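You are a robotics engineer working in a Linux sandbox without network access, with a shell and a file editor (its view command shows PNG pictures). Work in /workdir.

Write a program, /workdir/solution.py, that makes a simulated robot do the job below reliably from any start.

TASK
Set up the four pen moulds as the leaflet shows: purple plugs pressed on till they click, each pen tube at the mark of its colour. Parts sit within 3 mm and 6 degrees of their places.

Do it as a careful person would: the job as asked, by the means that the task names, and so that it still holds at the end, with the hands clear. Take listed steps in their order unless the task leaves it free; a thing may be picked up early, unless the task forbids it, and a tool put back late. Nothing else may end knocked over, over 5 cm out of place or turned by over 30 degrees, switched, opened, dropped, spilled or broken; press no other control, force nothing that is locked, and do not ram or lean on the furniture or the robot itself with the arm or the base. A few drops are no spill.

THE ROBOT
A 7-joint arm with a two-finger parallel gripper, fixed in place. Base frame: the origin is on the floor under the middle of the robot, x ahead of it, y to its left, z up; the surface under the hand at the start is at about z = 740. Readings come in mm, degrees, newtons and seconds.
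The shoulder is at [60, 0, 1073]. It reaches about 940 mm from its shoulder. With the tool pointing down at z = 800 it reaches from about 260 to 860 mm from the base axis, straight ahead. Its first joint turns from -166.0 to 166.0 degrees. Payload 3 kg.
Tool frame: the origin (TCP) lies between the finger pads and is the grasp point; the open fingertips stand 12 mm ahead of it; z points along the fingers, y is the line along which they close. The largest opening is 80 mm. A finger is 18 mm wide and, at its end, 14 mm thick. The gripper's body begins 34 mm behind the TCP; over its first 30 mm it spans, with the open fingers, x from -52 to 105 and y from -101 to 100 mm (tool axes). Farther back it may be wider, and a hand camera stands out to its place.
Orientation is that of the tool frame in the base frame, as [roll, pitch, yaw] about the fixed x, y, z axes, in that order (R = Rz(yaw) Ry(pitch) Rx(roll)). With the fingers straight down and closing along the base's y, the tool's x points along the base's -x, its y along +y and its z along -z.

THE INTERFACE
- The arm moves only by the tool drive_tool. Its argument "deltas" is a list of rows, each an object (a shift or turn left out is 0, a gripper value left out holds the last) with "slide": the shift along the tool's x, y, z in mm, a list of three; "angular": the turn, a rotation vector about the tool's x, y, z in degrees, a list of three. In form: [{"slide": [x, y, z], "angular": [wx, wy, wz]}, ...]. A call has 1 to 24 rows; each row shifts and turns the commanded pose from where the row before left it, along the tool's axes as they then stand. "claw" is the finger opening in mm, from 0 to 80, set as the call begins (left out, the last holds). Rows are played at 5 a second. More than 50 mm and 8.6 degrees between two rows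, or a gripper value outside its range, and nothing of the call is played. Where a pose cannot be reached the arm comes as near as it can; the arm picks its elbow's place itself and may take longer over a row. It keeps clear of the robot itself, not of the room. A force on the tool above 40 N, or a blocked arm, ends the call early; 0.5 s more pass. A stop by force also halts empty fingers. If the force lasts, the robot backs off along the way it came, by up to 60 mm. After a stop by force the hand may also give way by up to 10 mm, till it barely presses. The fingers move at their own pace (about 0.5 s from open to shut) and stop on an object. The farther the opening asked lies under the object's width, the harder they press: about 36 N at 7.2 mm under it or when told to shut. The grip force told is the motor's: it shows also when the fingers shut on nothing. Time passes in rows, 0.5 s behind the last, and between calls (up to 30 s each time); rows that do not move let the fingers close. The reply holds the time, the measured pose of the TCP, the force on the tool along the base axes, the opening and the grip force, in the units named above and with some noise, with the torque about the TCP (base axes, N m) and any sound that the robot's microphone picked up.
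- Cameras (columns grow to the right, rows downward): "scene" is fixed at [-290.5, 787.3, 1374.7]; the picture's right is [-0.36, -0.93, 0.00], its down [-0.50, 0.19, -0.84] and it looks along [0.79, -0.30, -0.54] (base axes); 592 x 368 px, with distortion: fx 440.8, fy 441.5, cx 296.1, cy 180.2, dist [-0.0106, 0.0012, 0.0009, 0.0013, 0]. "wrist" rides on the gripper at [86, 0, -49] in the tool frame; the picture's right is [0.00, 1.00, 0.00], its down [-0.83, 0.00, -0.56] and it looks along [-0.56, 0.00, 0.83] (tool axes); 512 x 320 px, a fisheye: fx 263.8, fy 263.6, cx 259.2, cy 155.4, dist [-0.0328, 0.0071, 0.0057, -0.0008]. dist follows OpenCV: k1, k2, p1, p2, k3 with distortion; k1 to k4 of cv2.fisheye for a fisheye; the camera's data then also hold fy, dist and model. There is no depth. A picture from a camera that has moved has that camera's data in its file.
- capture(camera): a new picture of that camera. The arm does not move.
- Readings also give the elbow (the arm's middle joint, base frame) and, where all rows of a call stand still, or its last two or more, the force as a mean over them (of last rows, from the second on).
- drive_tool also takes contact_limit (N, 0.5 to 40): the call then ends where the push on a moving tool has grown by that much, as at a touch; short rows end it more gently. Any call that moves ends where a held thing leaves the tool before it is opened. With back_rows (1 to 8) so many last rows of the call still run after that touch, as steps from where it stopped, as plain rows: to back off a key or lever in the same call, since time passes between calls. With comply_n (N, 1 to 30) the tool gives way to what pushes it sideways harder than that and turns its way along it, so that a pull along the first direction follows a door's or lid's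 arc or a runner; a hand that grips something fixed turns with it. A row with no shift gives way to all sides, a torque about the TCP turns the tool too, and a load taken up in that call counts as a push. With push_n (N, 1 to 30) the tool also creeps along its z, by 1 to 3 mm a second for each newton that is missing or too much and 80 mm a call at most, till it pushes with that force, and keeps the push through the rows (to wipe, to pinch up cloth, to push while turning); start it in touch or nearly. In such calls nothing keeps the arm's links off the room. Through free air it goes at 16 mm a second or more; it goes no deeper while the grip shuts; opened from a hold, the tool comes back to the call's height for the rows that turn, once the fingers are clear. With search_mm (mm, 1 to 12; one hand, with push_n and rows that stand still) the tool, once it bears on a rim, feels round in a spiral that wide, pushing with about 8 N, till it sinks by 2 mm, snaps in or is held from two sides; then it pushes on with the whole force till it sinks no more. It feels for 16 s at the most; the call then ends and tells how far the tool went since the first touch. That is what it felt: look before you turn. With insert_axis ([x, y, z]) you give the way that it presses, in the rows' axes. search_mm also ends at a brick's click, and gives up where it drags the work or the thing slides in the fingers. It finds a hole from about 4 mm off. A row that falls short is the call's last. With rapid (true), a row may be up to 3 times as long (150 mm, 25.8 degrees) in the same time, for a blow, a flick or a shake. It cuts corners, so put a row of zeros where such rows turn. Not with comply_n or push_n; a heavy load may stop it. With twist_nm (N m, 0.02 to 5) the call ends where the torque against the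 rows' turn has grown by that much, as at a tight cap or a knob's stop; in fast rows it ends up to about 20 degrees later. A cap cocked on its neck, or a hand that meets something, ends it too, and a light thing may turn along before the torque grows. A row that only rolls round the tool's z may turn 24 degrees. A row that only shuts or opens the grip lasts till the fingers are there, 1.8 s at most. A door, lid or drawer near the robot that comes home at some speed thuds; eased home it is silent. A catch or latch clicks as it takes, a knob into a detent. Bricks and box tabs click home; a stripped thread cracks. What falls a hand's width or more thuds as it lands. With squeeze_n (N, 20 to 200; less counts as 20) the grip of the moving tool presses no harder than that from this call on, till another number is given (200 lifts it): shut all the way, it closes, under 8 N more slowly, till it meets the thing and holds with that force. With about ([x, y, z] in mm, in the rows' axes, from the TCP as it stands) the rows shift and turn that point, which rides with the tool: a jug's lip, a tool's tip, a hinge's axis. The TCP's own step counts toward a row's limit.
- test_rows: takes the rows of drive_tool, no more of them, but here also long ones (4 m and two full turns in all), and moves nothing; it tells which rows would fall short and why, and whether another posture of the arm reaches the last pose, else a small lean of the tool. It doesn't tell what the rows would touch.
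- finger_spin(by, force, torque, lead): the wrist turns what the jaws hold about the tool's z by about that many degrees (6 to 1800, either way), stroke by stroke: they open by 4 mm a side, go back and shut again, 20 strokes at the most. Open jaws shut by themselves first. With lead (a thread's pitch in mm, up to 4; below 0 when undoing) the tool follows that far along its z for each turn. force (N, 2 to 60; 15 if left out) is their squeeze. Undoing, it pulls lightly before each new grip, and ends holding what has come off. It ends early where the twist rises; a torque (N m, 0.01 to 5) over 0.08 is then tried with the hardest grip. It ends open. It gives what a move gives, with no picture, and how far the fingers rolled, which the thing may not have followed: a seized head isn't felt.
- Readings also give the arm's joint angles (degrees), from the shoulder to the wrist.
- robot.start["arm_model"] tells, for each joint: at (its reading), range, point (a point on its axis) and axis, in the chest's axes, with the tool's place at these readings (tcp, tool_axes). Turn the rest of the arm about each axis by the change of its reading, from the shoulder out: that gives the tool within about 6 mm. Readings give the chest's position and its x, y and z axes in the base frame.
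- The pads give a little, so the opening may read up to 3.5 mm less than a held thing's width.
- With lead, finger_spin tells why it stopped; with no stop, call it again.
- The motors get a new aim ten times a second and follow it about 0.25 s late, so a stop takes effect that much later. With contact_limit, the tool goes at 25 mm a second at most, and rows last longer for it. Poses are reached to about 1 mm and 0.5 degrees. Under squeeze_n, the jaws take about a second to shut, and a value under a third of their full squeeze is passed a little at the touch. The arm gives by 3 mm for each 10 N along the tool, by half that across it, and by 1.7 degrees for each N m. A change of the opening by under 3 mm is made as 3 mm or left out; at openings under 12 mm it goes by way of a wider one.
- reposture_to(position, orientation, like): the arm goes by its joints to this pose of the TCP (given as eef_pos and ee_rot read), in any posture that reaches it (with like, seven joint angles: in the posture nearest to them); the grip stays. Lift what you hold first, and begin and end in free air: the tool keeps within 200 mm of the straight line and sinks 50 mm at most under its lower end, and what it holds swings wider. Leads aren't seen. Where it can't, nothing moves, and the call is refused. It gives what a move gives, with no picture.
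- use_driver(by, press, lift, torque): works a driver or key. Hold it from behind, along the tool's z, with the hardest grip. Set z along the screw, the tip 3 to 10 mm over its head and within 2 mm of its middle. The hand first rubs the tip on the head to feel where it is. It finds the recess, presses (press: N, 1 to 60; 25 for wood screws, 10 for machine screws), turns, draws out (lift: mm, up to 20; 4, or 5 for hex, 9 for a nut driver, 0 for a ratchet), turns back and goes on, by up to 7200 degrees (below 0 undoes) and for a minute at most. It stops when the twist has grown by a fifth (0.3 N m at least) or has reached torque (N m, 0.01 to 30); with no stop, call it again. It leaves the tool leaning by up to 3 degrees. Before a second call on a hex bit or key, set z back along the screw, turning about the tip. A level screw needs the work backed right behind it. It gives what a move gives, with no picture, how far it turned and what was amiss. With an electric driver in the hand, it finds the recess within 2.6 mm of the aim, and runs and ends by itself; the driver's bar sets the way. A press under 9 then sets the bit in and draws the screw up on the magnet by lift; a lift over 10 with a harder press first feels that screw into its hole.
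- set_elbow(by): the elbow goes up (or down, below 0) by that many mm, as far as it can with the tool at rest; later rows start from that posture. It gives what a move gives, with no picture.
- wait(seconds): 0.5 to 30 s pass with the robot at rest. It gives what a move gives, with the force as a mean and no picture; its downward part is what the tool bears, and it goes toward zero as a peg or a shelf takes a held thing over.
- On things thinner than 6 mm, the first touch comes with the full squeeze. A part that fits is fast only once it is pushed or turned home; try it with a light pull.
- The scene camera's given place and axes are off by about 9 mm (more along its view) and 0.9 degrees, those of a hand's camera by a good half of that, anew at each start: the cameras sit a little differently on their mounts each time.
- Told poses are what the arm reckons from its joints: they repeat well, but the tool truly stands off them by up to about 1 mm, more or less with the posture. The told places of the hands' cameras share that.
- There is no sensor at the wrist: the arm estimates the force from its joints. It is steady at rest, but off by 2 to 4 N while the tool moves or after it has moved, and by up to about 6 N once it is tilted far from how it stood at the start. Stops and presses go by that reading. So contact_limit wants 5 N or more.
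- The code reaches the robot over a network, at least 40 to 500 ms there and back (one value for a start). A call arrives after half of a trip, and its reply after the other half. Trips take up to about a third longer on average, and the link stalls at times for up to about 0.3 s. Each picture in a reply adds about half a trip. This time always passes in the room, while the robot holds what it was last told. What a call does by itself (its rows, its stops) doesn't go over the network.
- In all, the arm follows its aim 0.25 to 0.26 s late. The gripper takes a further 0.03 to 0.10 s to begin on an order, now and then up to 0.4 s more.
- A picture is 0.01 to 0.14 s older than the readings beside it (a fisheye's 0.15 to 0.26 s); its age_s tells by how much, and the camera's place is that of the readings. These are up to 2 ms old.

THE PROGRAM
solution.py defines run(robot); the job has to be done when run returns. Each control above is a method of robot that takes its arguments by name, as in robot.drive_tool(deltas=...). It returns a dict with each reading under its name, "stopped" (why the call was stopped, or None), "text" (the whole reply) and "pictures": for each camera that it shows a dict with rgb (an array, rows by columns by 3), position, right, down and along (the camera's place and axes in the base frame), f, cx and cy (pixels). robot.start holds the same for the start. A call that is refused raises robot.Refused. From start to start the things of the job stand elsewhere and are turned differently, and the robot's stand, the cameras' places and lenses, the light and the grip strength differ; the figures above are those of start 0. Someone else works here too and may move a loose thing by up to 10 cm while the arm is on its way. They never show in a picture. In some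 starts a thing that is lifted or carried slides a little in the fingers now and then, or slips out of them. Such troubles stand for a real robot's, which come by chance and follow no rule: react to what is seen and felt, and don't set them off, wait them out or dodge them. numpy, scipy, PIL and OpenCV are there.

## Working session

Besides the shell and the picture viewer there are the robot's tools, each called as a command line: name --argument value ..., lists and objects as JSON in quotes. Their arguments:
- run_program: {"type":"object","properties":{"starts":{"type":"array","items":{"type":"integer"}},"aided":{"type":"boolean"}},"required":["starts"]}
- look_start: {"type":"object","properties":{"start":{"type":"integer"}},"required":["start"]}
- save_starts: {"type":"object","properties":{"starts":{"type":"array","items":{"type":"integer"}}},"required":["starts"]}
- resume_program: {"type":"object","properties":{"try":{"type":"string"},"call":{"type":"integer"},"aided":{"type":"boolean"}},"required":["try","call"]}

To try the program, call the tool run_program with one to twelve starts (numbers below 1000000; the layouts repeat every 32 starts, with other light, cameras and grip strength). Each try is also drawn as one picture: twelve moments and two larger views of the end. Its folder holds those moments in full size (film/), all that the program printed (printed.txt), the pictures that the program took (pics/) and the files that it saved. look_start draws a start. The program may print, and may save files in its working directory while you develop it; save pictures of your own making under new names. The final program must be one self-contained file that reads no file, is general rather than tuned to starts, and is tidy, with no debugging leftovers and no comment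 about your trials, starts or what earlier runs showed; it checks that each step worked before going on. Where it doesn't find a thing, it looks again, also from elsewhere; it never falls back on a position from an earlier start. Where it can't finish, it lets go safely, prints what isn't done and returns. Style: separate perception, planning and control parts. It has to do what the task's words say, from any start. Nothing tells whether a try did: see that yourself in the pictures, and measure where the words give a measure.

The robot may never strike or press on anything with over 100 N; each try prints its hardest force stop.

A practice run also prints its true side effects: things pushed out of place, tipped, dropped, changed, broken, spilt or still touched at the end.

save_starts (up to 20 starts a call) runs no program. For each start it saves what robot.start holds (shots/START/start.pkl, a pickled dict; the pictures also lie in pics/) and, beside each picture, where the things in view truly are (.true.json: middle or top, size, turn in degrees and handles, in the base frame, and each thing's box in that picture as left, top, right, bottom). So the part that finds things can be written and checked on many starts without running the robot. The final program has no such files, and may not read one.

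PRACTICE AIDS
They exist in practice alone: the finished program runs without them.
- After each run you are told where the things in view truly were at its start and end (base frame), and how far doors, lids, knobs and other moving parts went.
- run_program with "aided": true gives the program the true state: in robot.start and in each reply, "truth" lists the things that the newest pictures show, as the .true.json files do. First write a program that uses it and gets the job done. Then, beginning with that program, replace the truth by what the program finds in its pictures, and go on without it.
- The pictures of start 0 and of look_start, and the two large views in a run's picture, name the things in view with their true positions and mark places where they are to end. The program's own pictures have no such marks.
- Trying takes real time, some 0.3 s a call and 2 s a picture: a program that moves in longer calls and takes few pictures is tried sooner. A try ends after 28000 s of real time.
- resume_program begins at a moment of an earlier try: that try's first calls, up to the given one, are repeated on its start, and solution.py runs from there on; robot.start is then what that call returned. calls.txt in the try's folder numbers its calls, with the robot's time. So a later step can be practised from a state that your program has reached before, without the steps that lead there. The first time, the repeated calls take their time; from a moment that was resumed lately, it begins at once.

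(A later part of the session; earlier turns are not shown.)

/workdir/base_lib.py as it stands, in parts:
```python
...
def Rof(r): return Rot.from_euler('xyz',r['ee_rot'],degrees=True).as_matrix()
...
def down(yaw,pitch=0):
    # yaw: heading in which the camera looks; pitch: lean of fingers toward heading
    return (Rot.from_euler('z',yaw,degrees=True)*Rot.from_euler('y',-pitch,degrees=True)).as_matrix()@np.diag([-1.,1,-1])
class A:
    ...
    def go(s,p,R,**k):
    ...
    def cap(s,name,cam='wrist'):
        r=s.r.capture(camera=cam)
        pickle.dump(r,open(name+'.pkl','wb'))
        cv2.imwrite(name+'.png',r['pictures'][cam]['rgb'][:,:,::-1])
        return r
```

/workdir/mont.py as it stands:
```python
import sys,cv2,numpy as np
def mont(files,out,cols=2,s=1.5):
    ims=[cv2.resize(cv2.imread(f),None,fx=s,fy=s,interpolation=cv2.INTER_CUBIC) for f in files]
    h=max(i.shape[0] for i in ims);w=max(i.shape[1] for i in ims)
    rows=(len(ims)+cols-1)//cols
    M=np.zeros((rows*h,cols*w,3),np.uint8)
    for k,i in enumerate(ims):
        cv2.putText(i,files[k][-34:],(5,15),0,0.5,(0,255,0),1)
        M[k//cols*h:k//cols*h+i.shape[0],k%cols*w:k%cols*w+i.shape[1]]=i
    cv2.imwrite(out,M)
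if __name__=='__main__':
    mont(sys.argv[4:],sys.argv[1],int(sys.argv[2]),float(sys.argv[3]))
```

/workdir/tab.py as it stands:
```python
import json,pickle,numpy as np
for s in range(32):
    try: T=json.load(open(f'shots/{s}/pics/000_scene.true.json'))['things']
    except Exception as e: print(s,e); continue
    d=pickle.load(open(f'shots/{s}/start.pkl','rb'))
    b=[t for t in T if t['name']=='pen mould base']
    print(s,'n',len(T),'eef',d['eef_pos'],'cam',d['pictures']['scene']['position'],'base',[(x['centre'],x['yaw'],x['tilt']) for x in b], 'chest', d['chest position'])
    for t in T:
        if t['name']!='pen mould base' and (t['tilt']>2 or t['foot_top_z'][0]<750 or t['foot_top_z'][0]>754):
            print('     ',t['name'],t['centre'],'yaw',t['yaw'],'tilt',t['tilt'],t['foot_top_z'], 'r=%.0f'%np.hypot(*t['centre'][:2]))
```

View /workdir/v/a.png

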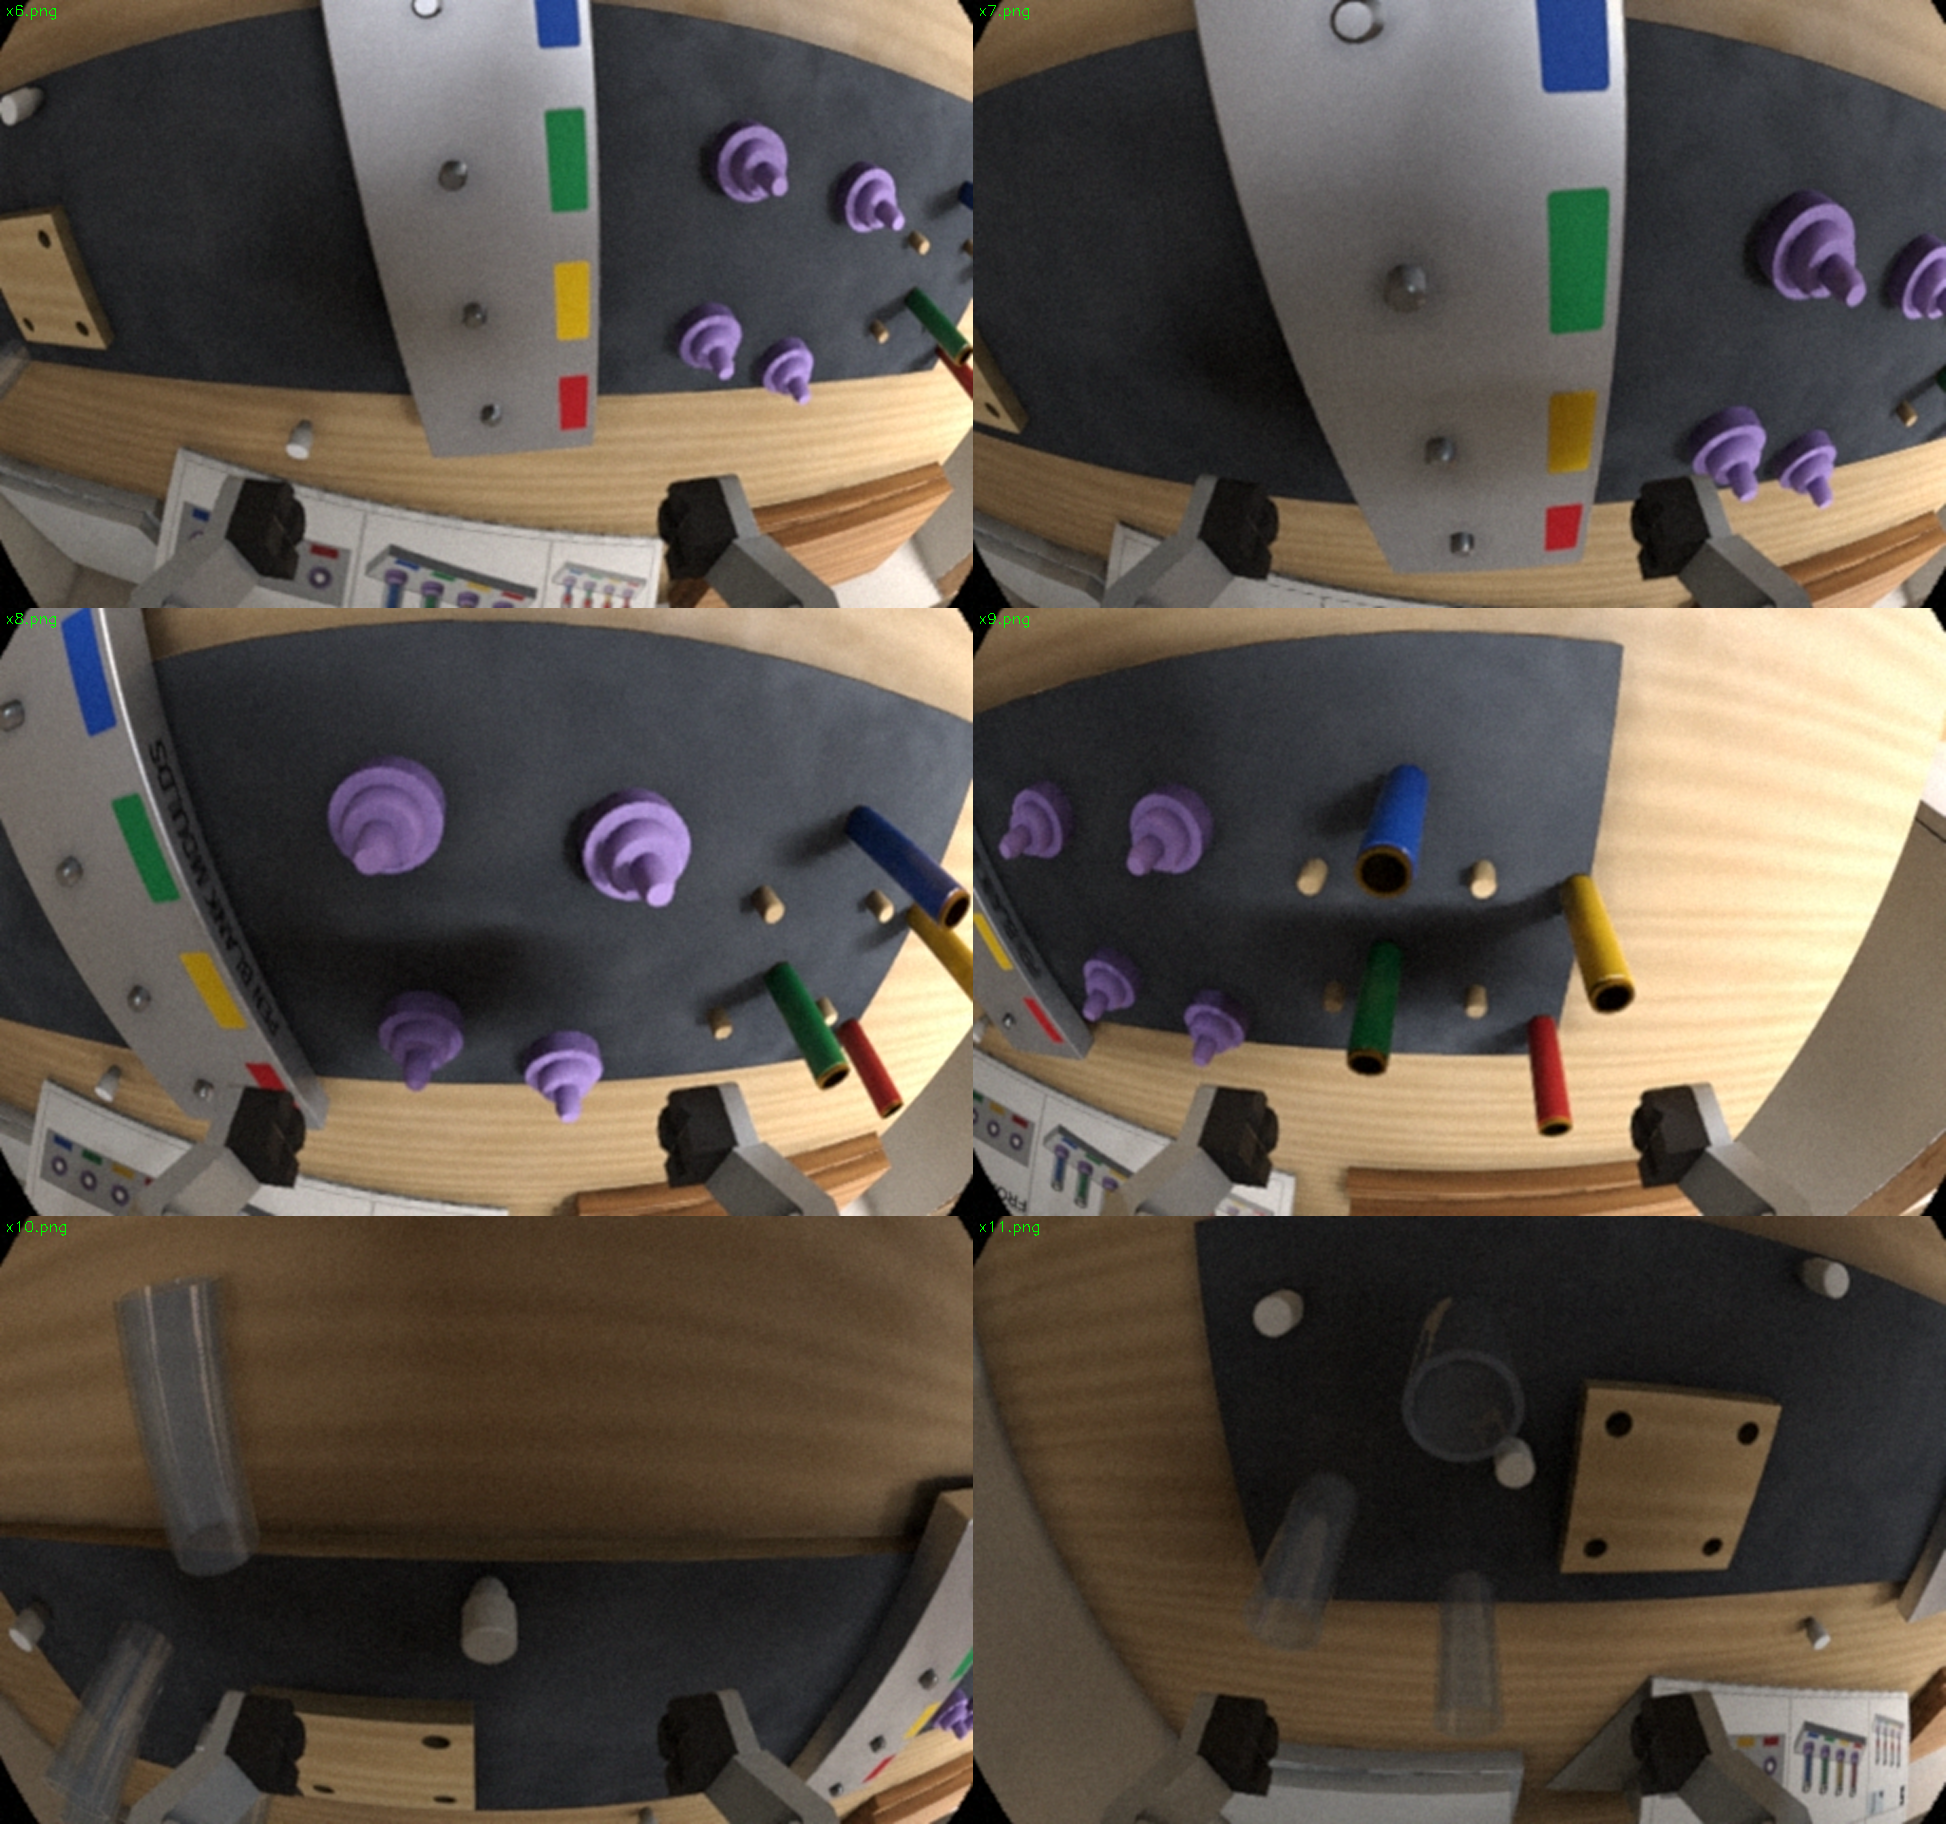

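View /workdir/v/b.png

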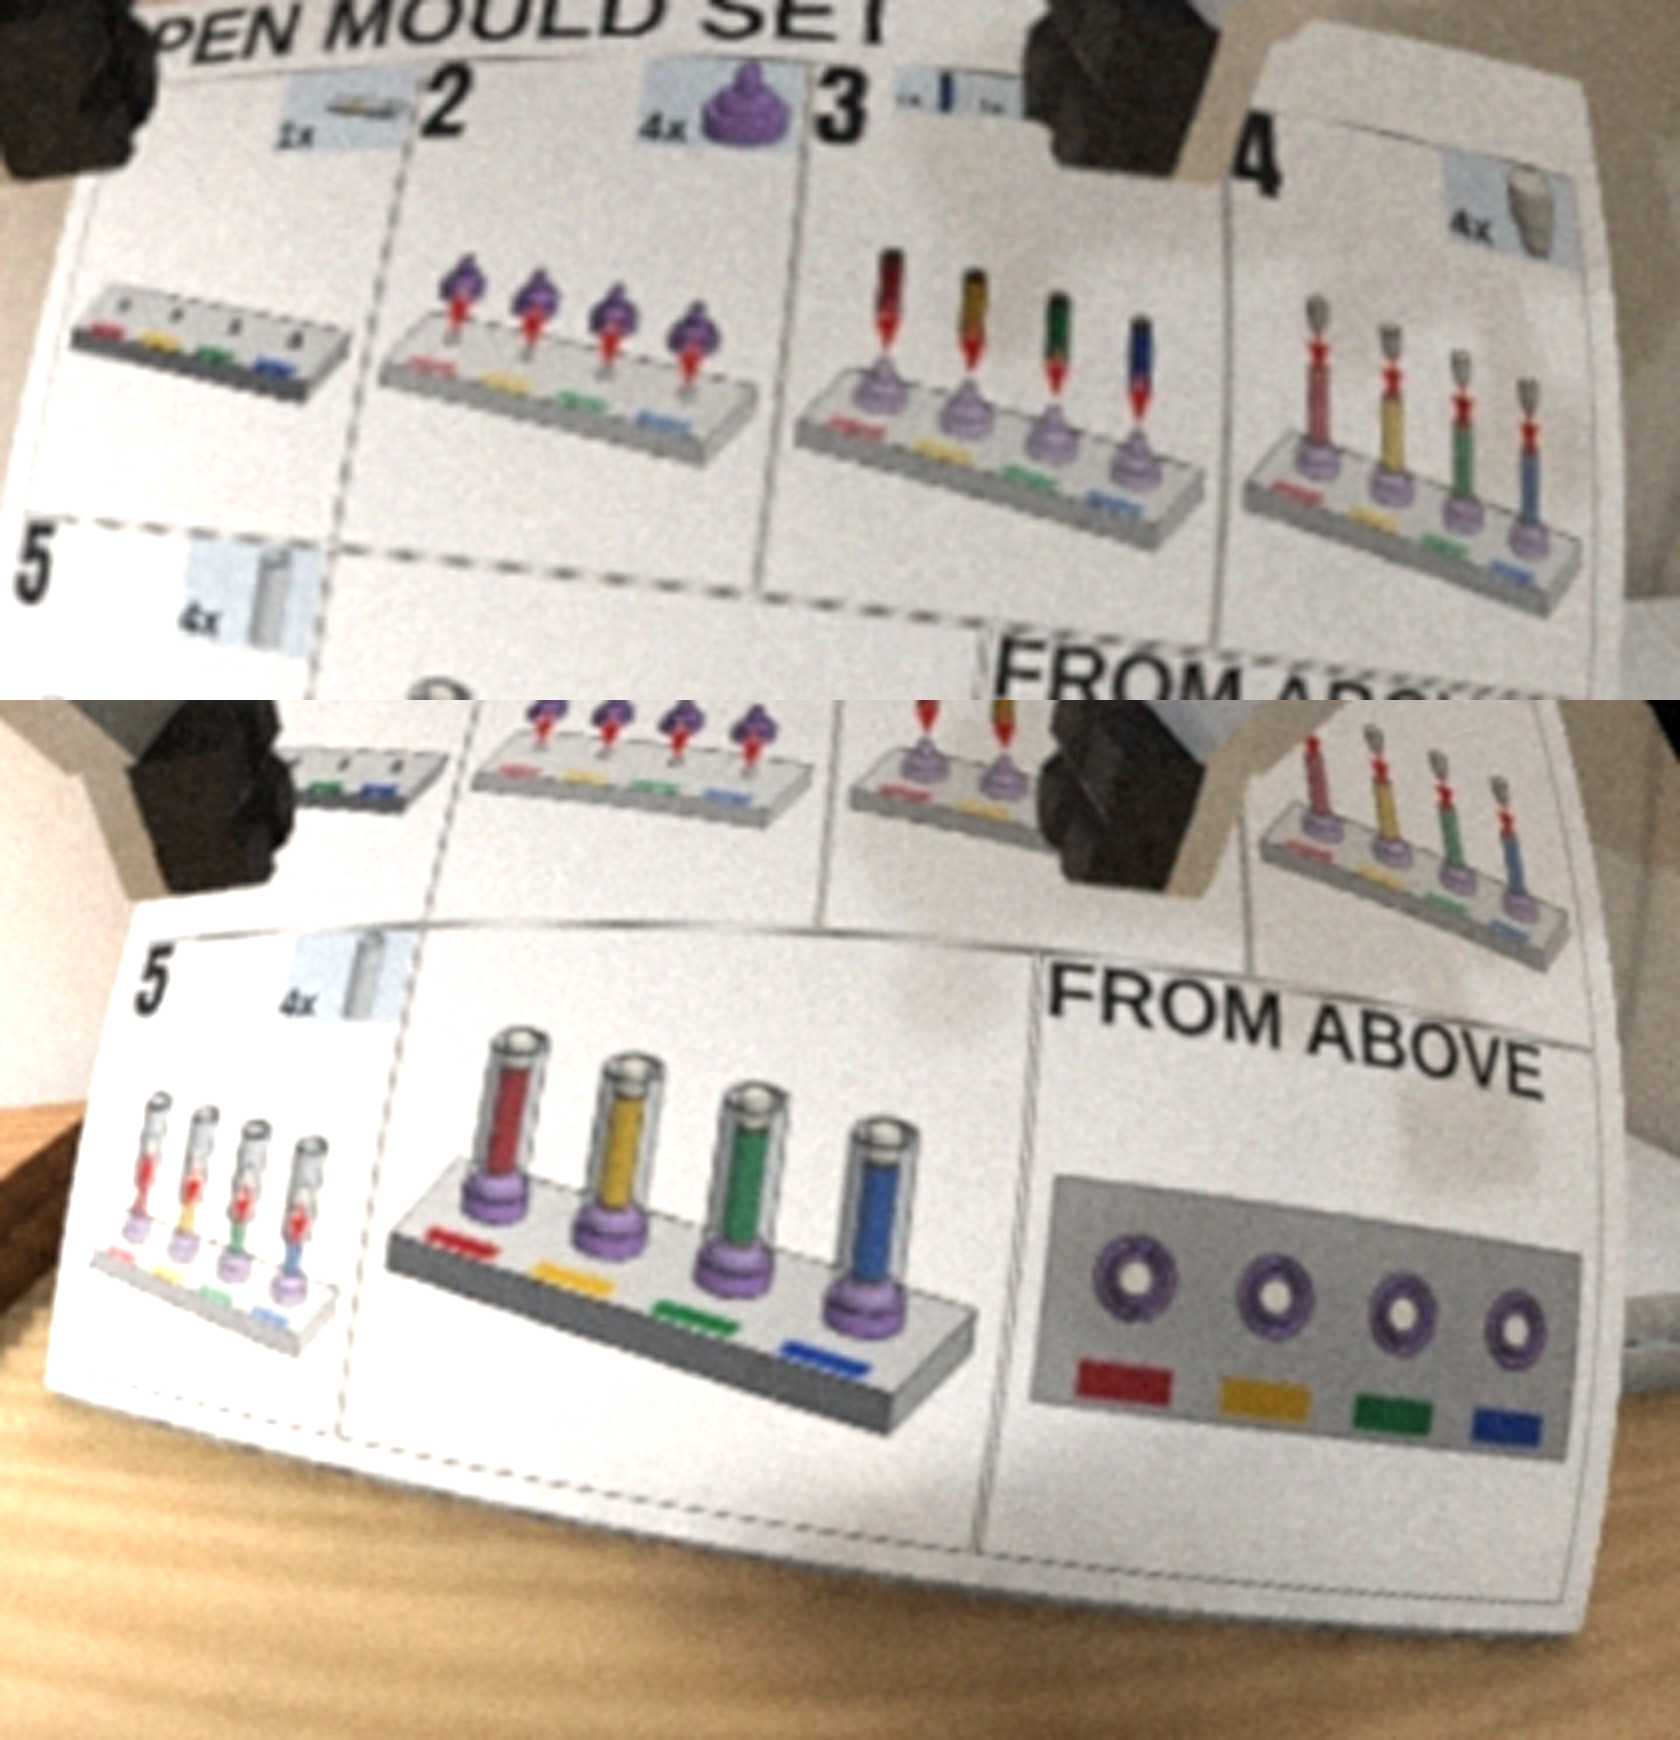

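```bash
cd /workdir
cat > geo.py <<'E'
import numpy as np, cv2, pickle, json
def project(p,P):
    R=np.array([p['right'],p['down'],p['along']]); Q=(P-p['position'])@R.T
    d=p['dist']
    if p['model']=='fisheye':
        r=np.hypot(Q[...,0],Q[...,1])+1e-9; t=np.arctan2(r,Q[...,2]); t2=t*t
        s=t*(1+t2*(d[0]+t2*(d[1]+t2*(d[2]+t2*d[3]))))/r
        x=Q[...,0]*s;y=Q[...,1]*s; bad=t>1.15
    else:
        z=np.maximum(Q[...,2],1e-3);a=Q[...,0]/z;b=Q[...,1]/z;r2=a*a+b*b
        k=1+r2*(d[0]+r2*(d[1]+r2*d[4]))
        x=a*k+2*d[2]*a*b+d[3]*(r2+2*a*a);y=b*k+d[2]*(r2+2*b*b)+2*d[3]*a*b; bad=r2>1.5
    uv=np.stack([x*p['f']+p['cx'],y*p['fy']+p['cy']],-1); uv[bad]=-1000
    return uv
def ortho(p,z,x0,x1,y0,y1,res):
    Y,X=np.meshgrid(np.arange(y1,y0,-res),np.arange(x1,x0,-res))
    uv=project(p,np.stack([X,Y,X*0+z],-1)).astype(np.float32)
    return cv2.remap(p['rgb'],uv[...,0],uv[...,1],cv2.INTER_LINEAR)
E
python3 - <<'E'
from geo import *
ims=[]
for s in [0,1,2,3,7,10,17,20,22,27,30,31]:
    d=pickle.load(open(f'shots/{s}/start.pkl','rb'))
    im=ortho(d['pictures']['scene'],752,-200,1300,-900,1100,4)[:,:,::-1].copy()
    cv2.circle(im,(275,325),4,(0,0,255),-1); cv2.circle(im,(275,325),215,(0,0,255),1); cv2.putText(im,str(s),(5,20),0,0.7,(0,255,0),2)
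    ims.append(im)
    print(s,{k:np.round(v,4) for k,v in d['pictures']['wrist'].items() if k in('f','fy','cx','cy','dist')}, np.round(np.array(d['eef_pos'])-d['pictures']['wrist']['position'],1), d['ee_rot'],np.round(d['pictures']['wrist']['along'],3))
cv2.imwrite('v/a.png',np.vstack([np.hstack(ims[i:i+4]) for i in range(0,12,4)]))
E
```

```text
0 {'f': np.float64(263.8), 'cx': np.float64(259.2), 'cy': np.float64(155.4), 'fy': np.float64(263.6), 'dist': array([-0.0328,  0.0071,  0.0057, -0.0008])} [ 86.    0.  -48.7] [-180.0, 0.0, -180.0] [ 0.563  0.002 -0.826]
1 {'f': np.float64(263.8), 'cx': np.float64(259.2), 'cy': np.float64(155.4), 'fy': np.float64(263.6), 'dist': array([-0.0328,  0.0071,  0.0057, -0.0008])} [ 86.2  -0.1 -48.4] [180.0, 0.0, 180.0] [ 0.561 -0.    -0.828]
2 {'f': np.float64(263.8), 'cx': np.float64(259.2), 'cy': np.float64(155.4), 'fy': np.float64(263.6), 'dist': array([-0.0328,  0.0071,  0.0057, -0.0008])} [ 86.1  -0.1 -49. ] [180.0, 0.0, -180.0] [ 0.562  0.001 -0.827]
3 {'f': np.float64(263.8), 'cx': np.float64(259.2), 'cy': np.float64(155.4), 'fy': np.float64(263.6), 'dist': array([-0.0328,  0.0071,  0.0057, -0.0008])} [ 86.3   0.  -48.6] [-179.9, 0.1, 179.9] [ 0.564 -0.003 -0.826]
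7 {'f': np.float64(263.8), 'cx': np.float64(259.2), 'cy': np.float64(155.4), 'fy': np.float64(263.6), 'dist': array([-0.0328,  0.0071,  0.0057, -0.0008])} [ 86.3  -0.1 -48.6] [180.0, 0.0, 180.0] [ 0.563  0.001 -0.827]
10 {'f': np.float64(263.8), 'cx': np.float64(259.2), 'cy': np.float64(155.4), 'fy': np.float64(263.6), 'dist': array([-0.0328,  0.0071,  0.0057, -0.0008])} [ 85.6  -0.3 -48.9] [-179.9, -0.1, 180.0] [ 0.56  -0.001 -0.828]
17 {'f': np.float64(263.8), 'cx': np.float64(259.2), 'cy': np.float64(155.4), 'fy': np.float64(263.6), 'dist': array([-0.0328,  0.0071,  0.0057, -0.0008])} [ 86.    0.1 -48.9] [180.0, 0.0, -180.0] [ 0.562  0.001 -0.827]
20 {'f': np.float64(263.8), 'cx': np.float64(259.2), 'cy': np.float64(155.4), 'fy': np.float64(263.6), 'dist': array([-0.0328,  0.0071,  0.0057, -0.0008])} [ 86.2  -0.3 -48.6] [180.0, 0.0, 180.0] [ 0.561 -0.    -0.828]
22 {'f': np.float64(263.8), 'cx': np.float64(259.2), 'cy': np.float64(155.4), 'fy': np.float64(263.6), 'dist': array([-0.0328,  0.0071,  0.0057, -0.0008])} [ 86.1  -0.2 -48.7] [179.9, 0.0, -180.0] [ 0.563  0.001 -0.827]
27 {'f': np.float64(263.8), 'cx': np.float64(259.2), 'cy': np.float64(155.4), 'fy': np.float64(263.6), 'dist': array([-0.0328,  0.0071,  0.0057, -0.0008])} [ 85.8   0.1 -48.8] [180.0, -0.1, -179.9] [ 0.562  0.001 -0.828]
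30 {'f': np.float64(263.8), 'cx': np.float64(259.2), 'cy': np.float64(155.4), 'fy': np.float64(263.6), 'dist': array([-0.0328,  0.0071,  0.0057, -0.0008])} [ 86.1  -0.1 -48.9] [-180.0, 0.0, 179.9] [ 0.562 -0.002 -0.827]
31 {'f': np.float64(263.8), 'cx': np.float64(259.2), 'cy': np.float64(155.4), 'fy': np.float64(263.6), 'dist': array([-0.0328,  0.0071,  0.0057, -0.0008])} [ 85.8   0.3 -48.6] [180.0, 0.0, 179.9] [ 0.562 -0.002 -0.827]
```

View /workdir/v/a.png

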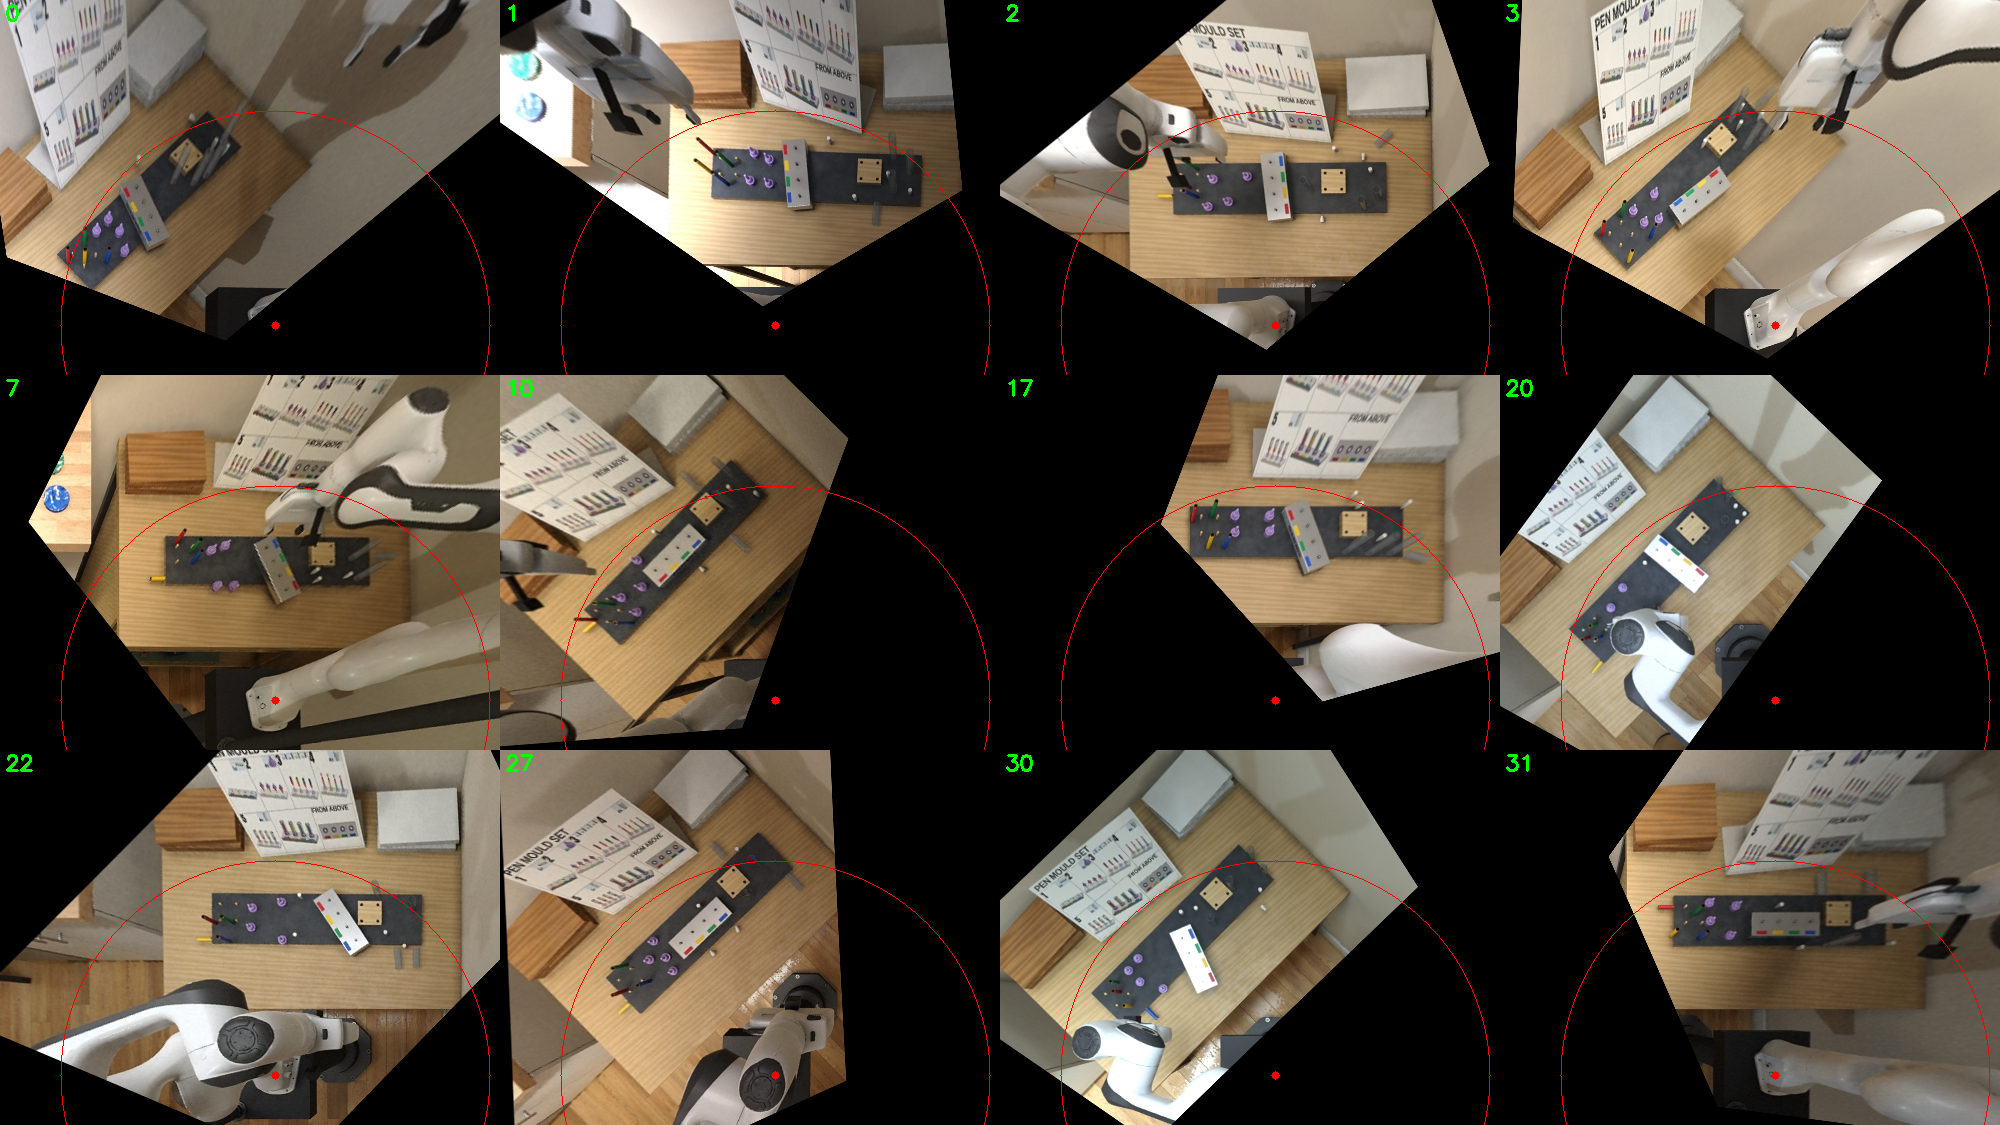

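```bash
cd /workdir; cat > matf.py <<'E'
from geo import *
def find_mat(pics,L=840,W=200,res=6.):
    best=(-9,)
    g=np.arange(-1150,1150,res)
    def box(a,l,w): return cv2.boxFilter(a,-1,(int(round(l/res))|1,int(round(w/res))|1),normalize=False,borderType=cv2.BORDER_CONSTANT)
    X,Y=np.meshgrid(g,g)
    F=np.zeros(X.shape,np.float32);N=F.copy()
    for p in pics:
        im=cv2.GaussianBlur(p['rgb'],(0,0),0.8).astype(np.float32)+6
        f=np.log(im[...,0]/im[...,2])+0.5*np.log(im.mean(2)/im.mean())
        f=np.clip((f-np.median(f))/0.5,-1,0.5)
        uv=project(p,np.stack([X,Y,X*0+752],-1)).astype(np.float32)
        F+=cv2.remap(f,uv[...,0],uv[...,1],cv2.INTER_LINEAR); N+=cv2.remap(np.ones_like(f),uv[...,0],uv[...,1],cv2.INTER_LINEAR)
    c=(1150/res,1150/res)
    for a in np.arange(-90,90,1.5):
        M=cv2.getRotationMatrix2D(c,a,1); f=cv2.warpAffine(F,M,F.shape); n=cv2.warpAffine(N,M,F.shape)
        fi,ni=box(f,W,L),box(n,W,L); fo,no=box(f,W+100,L+100)-fi,box(n,W+100,L+100)-ni
        s=(fo/(no+100)-fi/(ni+100))*np.minimum(ni/(L*W/res**2)/0.7,1)
        s[(X<350)|(X>900)|(abs(Y)>450)]=-9
        j=np.unravel_index(s.argmax(),s.shape)
        if s[j]>best[0]: best=(s[j],a,X[j],Y[j])
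    return best
if __name__=='__main__':
    ims=[]
    for s in range(32):
        d=pickle.load(open(f'shots/{s}/start.pkl','rb')); p=d['pictures']['scene']
        b=find_mat([p]); print(s,np.round(b,2))
        a=np.radians(b[1]);R=np.array([[np.cos(a),-np.sin(a)],[np.sin(a),np.cos(a)]])
        V,U=np.meshgrid(np.arange(650,-700,-3.5),np.arange(400,-250,-3.5))
        P=np.stack([U+b[2],V+b[3]],-1)@R.T
        uv=project(p,np.dstack([P,U*0+752])).astype(np.float32)
        im=cv2.remap(p['rgb'],uv[...,0],uv[...,1],cv2.INTER_LINEAR)[:,:,::-1].copy()
        cv2.rectangle(im,(int(230/3.5),int(300/3.5)),(int(1070/3.5),int(500/3.5)),(0,255,0),1);cv2.putText(im,str(s),(5,20),0,0.7,(0,255,0),2)
        ims.append(im)
    cv2.imwrite('v/a.png',np.vstack([np.hstack(ims[i:i+4]) for i in range(0,32,4)]))
E
time python3 matf.py | paste - - - -
```

```text
0 [  1.06  43.5  710.    20.  ]	1 [   0.97   -1.5   602.   -154.  ]	2 [  1.04   0.   548.   -16.  ]	3 [   1.07   43.5   668.   -142.  ]
4 [  1.06  45.   644.   -22.  ]	5 [  1.07   0.   614.     8.  ]	6 [  1.13  43.5  638.    20.  ]	7 [  1.   0. 554.  20.]
8 [  1.02  46.5  668.    74.  ]	9 [   1.09    0.    542.   -202.  ]	10 [   1.06   45.    698.   -142.  ]	11 [  1.07  45.   698.   -28.  ]
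12 [  1.07  45.   674.   -88.  ]	13 [  1.02  45.   668.    32.  ]	14 [   1.09   46.5   710.   -178.  ]	15 [   1.06   45.    656.   -160.  ]
16 [  0.95   0.   608.   -76.  ]	17 [  1.06   0.   674.   -82.  ]	18 [   1.1   43.5  710.  -142. ]	19 [   1.04   45.    662.   -142.  ]
20 [  0.91  46.5  692.   -58.  ]	21 [  1.1   0.  572.    8. ]	22 [   1.11    0.    626.   -166.  ]	23 [   1.12    0.    584.   -124.  ]
24 [  1.09   0.   584.   -46.  ]	25 [  1.05   1.5  722.   -22.  ]	26 [  1.08   0.   590.   -94.  ]	27 [   1.1   43.5  650.  -202. ]
28 [  1.11   0.   602.    14.  ]	29 [  0.99  -1.5  620.   -64.  ]	30 [   1.06   45.    656.   -136.  ]	31 [  1.01   0.   620.   -16.  ]
real	0m7.284s
user	0m8.930s
sys	0m0.909s
```

View /workdir/v/a.png

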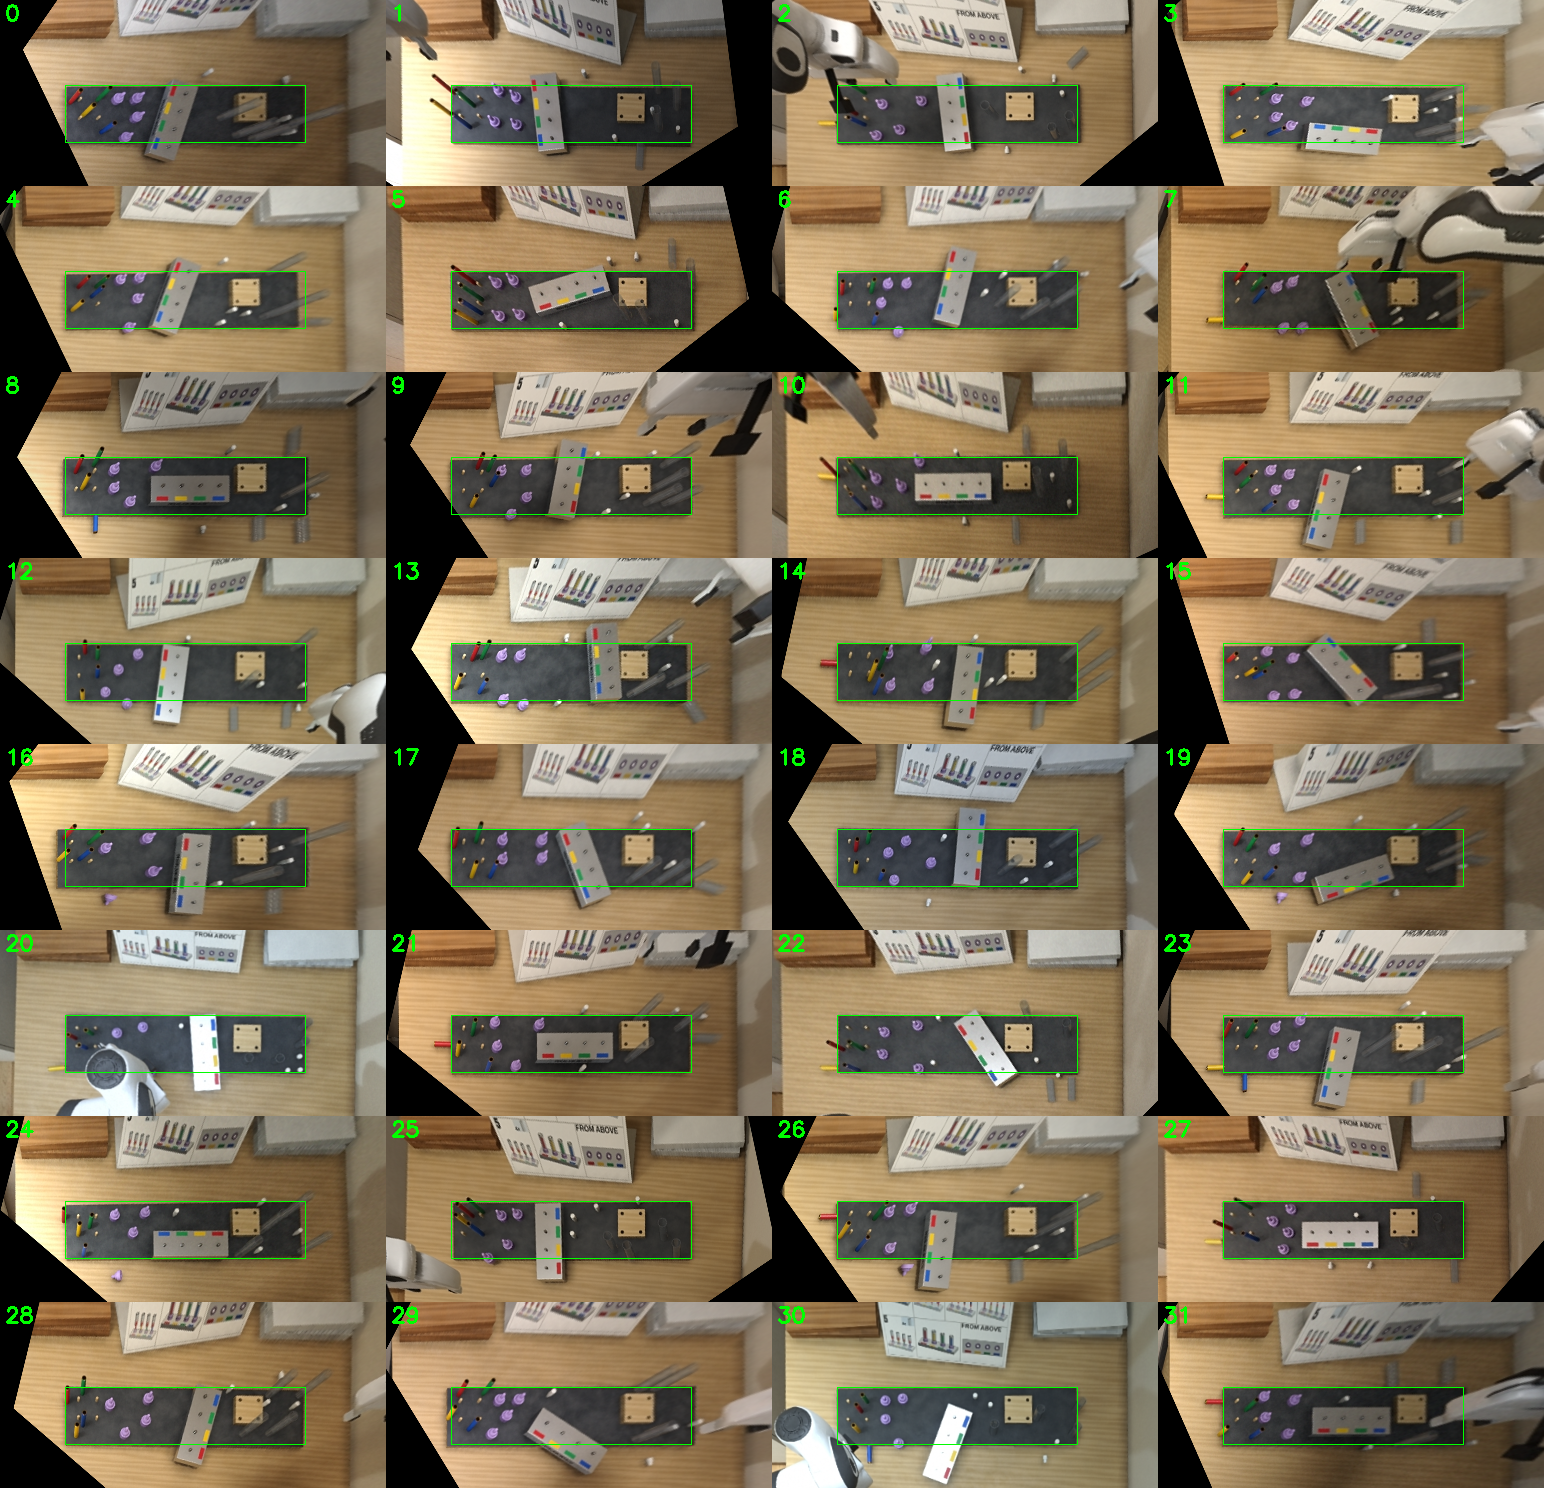

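```bash
cd /workdir; cat base_lib.py > solution.py; cat >> solution.py <<'E'
import time
def run(robot):
    a=A(robot)
    t=time.time()
    def look(target,yaw,pitch,dist,name):
        R=down(yaw,pitch); cam=np.array(target)-dist*R@np.array([-0.562,0,0.827])
        a.go(cam-R@np.array([86,0,-49.]),R); a.cap(name)
    a.go([600,0,950],down(0,0))
    for i in range(5):
        r=robot.capture(camera='wrist'); p=r['pictures']['wrist']; print(p['position'],p['along'],p['right'],p['age_s']); cv2.imwrite(f'n{i}.png',p['rgb'])
    print('t',time.time()-t)
    for i in range(5):
        r=robot.wait(seconds=0.5); print(r['eef_pos'],r['ee_rot'],r['wrist_force'],r['joint angles'],r['time_s'])
    print('t',time.time()-t)
    for d in [[0,0,0],[0,0,0],[0.3,0,0],[0.3,0,0],[0.3,0,0],[0.3,0,0],[-0.3,0,0],[-0.3,0,0],[-0.3,0,0],[0,0.3,0],[0,0.3,0],[0,0.3,0],[0,-.5,0],[0,-.5,0],[0,0,.5],[0,0,.5],[0,0,-1],[2,0,0],[-2,0,0],[0,2,0],[0,-2,0],[0,0,10],[0,0,-10]]:
        r=robot.drive_tool(deltas=[{'slide':d}]); print(d,r['eef_pos'],r['ee_rot'],r['wrist_force'],r['time_s'])
    a.last=r
    print('t',time.time()-t)
    B=[655,80,775]
    for k,(yaw,pitch,dist) in enumerate([(0,0,260),(0,-30,230),(0,15,230),(60,0,230),(90,-20,230),(-60,0,230),(-90,-20,230),(-90,0,170),(0,0,170)]):
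        look(B,yaw,pitch,dist,f'b{k}')
    print('t',time.time()-t)
    pickle.dump(robot.start,open('start.pkl','wb'))
    T=robot.start['truth']
    for n,nm,h in [('foot plug','p',150),('pen tube','t',190),('top stopper','s',150),('clear sleeve','c',210)]:
        o=min([x for x in T if x['name']==n],key=lambda x:x['centre'][0]); print(o)
        c=np.array(o['centre'])
        a.go(np.array(a.last['eef_pos'])*[1,1,0]+[0,0,930],Rof(a.last))
        a.go([c[0],c[1],930],down(0,0))
        for k,(yaw,pitch,dist) in enumerate([(0,0,h),(0,-30,h),(0,15,h+20),(60,0,h),(-60,0,h)]):
            look(c,yaw,pitch,dist,f'{nm}{k}')
    a.go([600,0,950],down(0,0))
    for g in (40,16,0):
        robot.drive_tool(deltas=[{'slide':[0,0,0]}]*3,claw=g); a.cap(f'g{g}')
E
```

```text
(no output)
```

run_program --starts '[25]' --aided true

```text
start 25: the program ran to its end; ended at 124 s after 107 calls; force stops 0; side effects: none; picture: runs/005_start25/film.png
truly, at the start (base frame, mm): pen mould base middle [655.0, 80.0, 766.0], turned 3.0 degrees; pen tube middle [747.0, 362.0, 782.0], turned -69.0 degrees; top stopper middle [808.0, -224.0, 764.0], turned 144.0 degrees; clear sleeve middle [628.0, -363.0, 792.0], turned 140.0 degrees; pen tube middle [711.0, 367.0, 782.0], turned 123.0 degrees; top stopper middle [683.0, -2.0, 764.0], turned -78.0 degrees; clear sleeve middle [617.0, -205.0, 792.0], turned -26.0 degrees; pen tube middle [761.0, 325.0, 782.0], turned -114.0 degrees; top stopper middle [779.0, -82.0, 764.0], turned -70.0 degrees; clear sleeve middle [692.0, -316.0, 792.0], turned -117.0 degrees; pen tube middle [683.0, 324.0, 782.0], turned -88.0 degrees; top stopper middle [742.0, -2.0, 764.0], turned 19.0 degrees; clear sleeve middle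 [644.0, -142.0, 792.0], turned 48.0 degrees; foot plug middle [597.0, 295.0, 769.0], turned -70.0 degrees; foot plug middle [645.0, 227.0, 769.0], turned -59.0 degrees; foot plug middle [745.0, 252.0, 769.0], turned 50.0 degrees
truly, at the end (base frame, mm): pen mould base middle [655.0, 80.0, 766.0], turned 3.0 degrees; pen tube middle [747.0, 362.0, 782.0], turned -69.0 degrees; top stopper middle [808.0, -224.0, 764.0], turned 144.0 degrees; clear sleeve middle [628.0, -363.0, 792.0], turned 140.0 degrees; pen tube middle [711.0, 367.0, 782.0], turned 123.0 degrees; top stopper middle [683.0, -2.0, 764.0], turned -78.0 degrees; clear sleeve middle [617.0, -205.0, 792.0], turned -26.0 degrees; pen tube middle [761.0, 325.0, 782.0], turned -114.0 degrees; top stopper middle [779.0, -82.0, 764.0], turned -70.0 degrees; clear sleeve middle [692.0, -316.0, 792.0], turned -117.0 degrees; pen tube middle [683.0, 324.0, 782.0], turned -88.0 degrees; top stopper middle [742.0, -2.0, 764.0], turned 19.0 degrees; clear sleeve middle [644.0, -142.0, 792.0], turned 48.0 degrees; foot plug middle [597.0, 295.0, 769.0], turned -70.0 degrees; foot plug middle [645.0, 227.0, 769.0], turned -59.0 degrees; foot plug middle [745.0, 252.0, 769.0], turned 50.0 degrees
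 -23.7, 179.7] None [23.5, 68.1, 0.6, 34.8, 9.1, 98.7, 23.8] []
go [619.8 324.  894.1] [619.7, 323.5, 895.5] [179.8, 15.0, -179.7] None [40.4, 25.5, -10.0, 115.9, -7.6, 26.2, 38.0] []
go [672.6 306.  890.1] [672.6, 306.4, 890.1] [179.8, -0.3, -120.2] None [19.9, 35.9, 7.8, 94.4, -5.9, 50.4, -29.8] []
go [672.6 342.  890.1] [672.6, 341.8, 889.3] [-180.0, 0.0, 119.9] None [40.8, 39.3, -14.1, 89.8, 11.2, 52.3, 83.0] []
{'name': 'top stopper', 'centre': [683.0, -2.0, 764.0], 'size': [15.0, 15.0, 25.0], 'yaw': -78.0, 'tilt': 0, 'foot_top_z': [752.0, 777.0]}
go [672.6 341.8 930. ] [671.8, 341.3, 930.1] [-180.0, 0.0, 120.1] None [41.1, 35.9, -14.6, 89.1, 10.2, 56.3, 83.3] []
go [683.  -2. 930.] [682.9, -1.6, 930.7] [179.6, 0.2, 180.0] None [10.6, 22.4, -11.5, 110.3, 6.5, 47.7, -4.6] []
go [684.7  -2.  839. ] [684.2, -3.0, 839.4] [-179.6, 0.1, 179.8] None [11.1, 32.2, -11.7, 110.6, 9.4, 38.1, -6.0] []
go [722.   -2.  828.1] [721.8, -1.6, 828.0] [-179.9, -29.9, 179.9] None [5.8, 59.3, -9.9, 60.2, 7.6, 91.0, -3.5] []
go [650.1  -2.  850. ] [650.6, -2.4, 850.1] [179.9, 15.1, -180.0] None [9.5, 23.8, -8.3, 128.8, 12.9, 12.9, -9.9] []
go [ 6.838e+02 -5.000e-01  8.390e+02] [683.9, 0.1, 838.8] [179.6, 0.0, -119.7] None [-1.4, 31.7, 1.4, 110.4, -0.8, 38.3, -59.8] []
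go [683.8  -3.5 839. ] [683.7, -3.9, 838.4] [-179.9, 0.4, 119.5] None [19.6, 33.6, -20.6, 110.4, 17.5, 38.9, 49.0] []
{'name': 'clear sleeve', 'centre': [617.0, -205.0, 792.0], 'size': [30.0, 30.0, 80.0], 'yaw': -26.0, 'tilt': 0, 'foot_top_z': [752.0, 832.0]}
go [683.7  -3.9 930. ] [683.0, -4.1, 929.6] [-179.9, 0.4, 119.8] None [21.9, 24.0, -23.8, 110.1, 12.2, 48.3, 52.0] []
go [ 617. -205.  930.] [617.0, -205.1, 929.8] [179.8, 0.2, -179.6] None [-1.3, 18.8, -19.7, 117.0, 9.1, 45.5, -26.9] []
go [ 585.  -205.   916.7] [585.6, -204.0, 917.8] [-179.8, 0.0, 179.6] None [-1.0, 15.6, -20.5, 123.9, 7.8, 41.6, -26.2] []
go [ 651.6 -205.   916. ] [651.2, -206.0, 915.4] [179.8, -30.3, -179.9] None [-1.6, 44.0, -21.0, 77.1, 4.3, 89.9, -21.9] []
go [ 538.7 -205.   917.2] [538.8, -204.8, 916.3] [-179.8, 15.2, -179.8] None [-3.4, 6.2, -18.7, 141.8, 22.7, 19.5, -42.5] []
go [ 601.  -232.7  916.7] [600.3, -232.9, 916.4] [179.8, 0.0, -120.3] None [-9.1, 18.9, -14.7, 118.3, 6.8, 43.8, -87.7] []
go [ 601.  -177.3  916.7] [601.7, -177.6, 916.4] [179.8, -0.2, 120.0] None [13.3, 18.5, -32.1, 122.2, 14.7, 42.9, 31.6] []
go [600.   0. 950.] [599.8, 0.8, 949.8] [-179.6, 0.0, -179.7] None [20.4, 8.3, -20.3, 128.0, 3.5, 44.1, -2.5] []
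```

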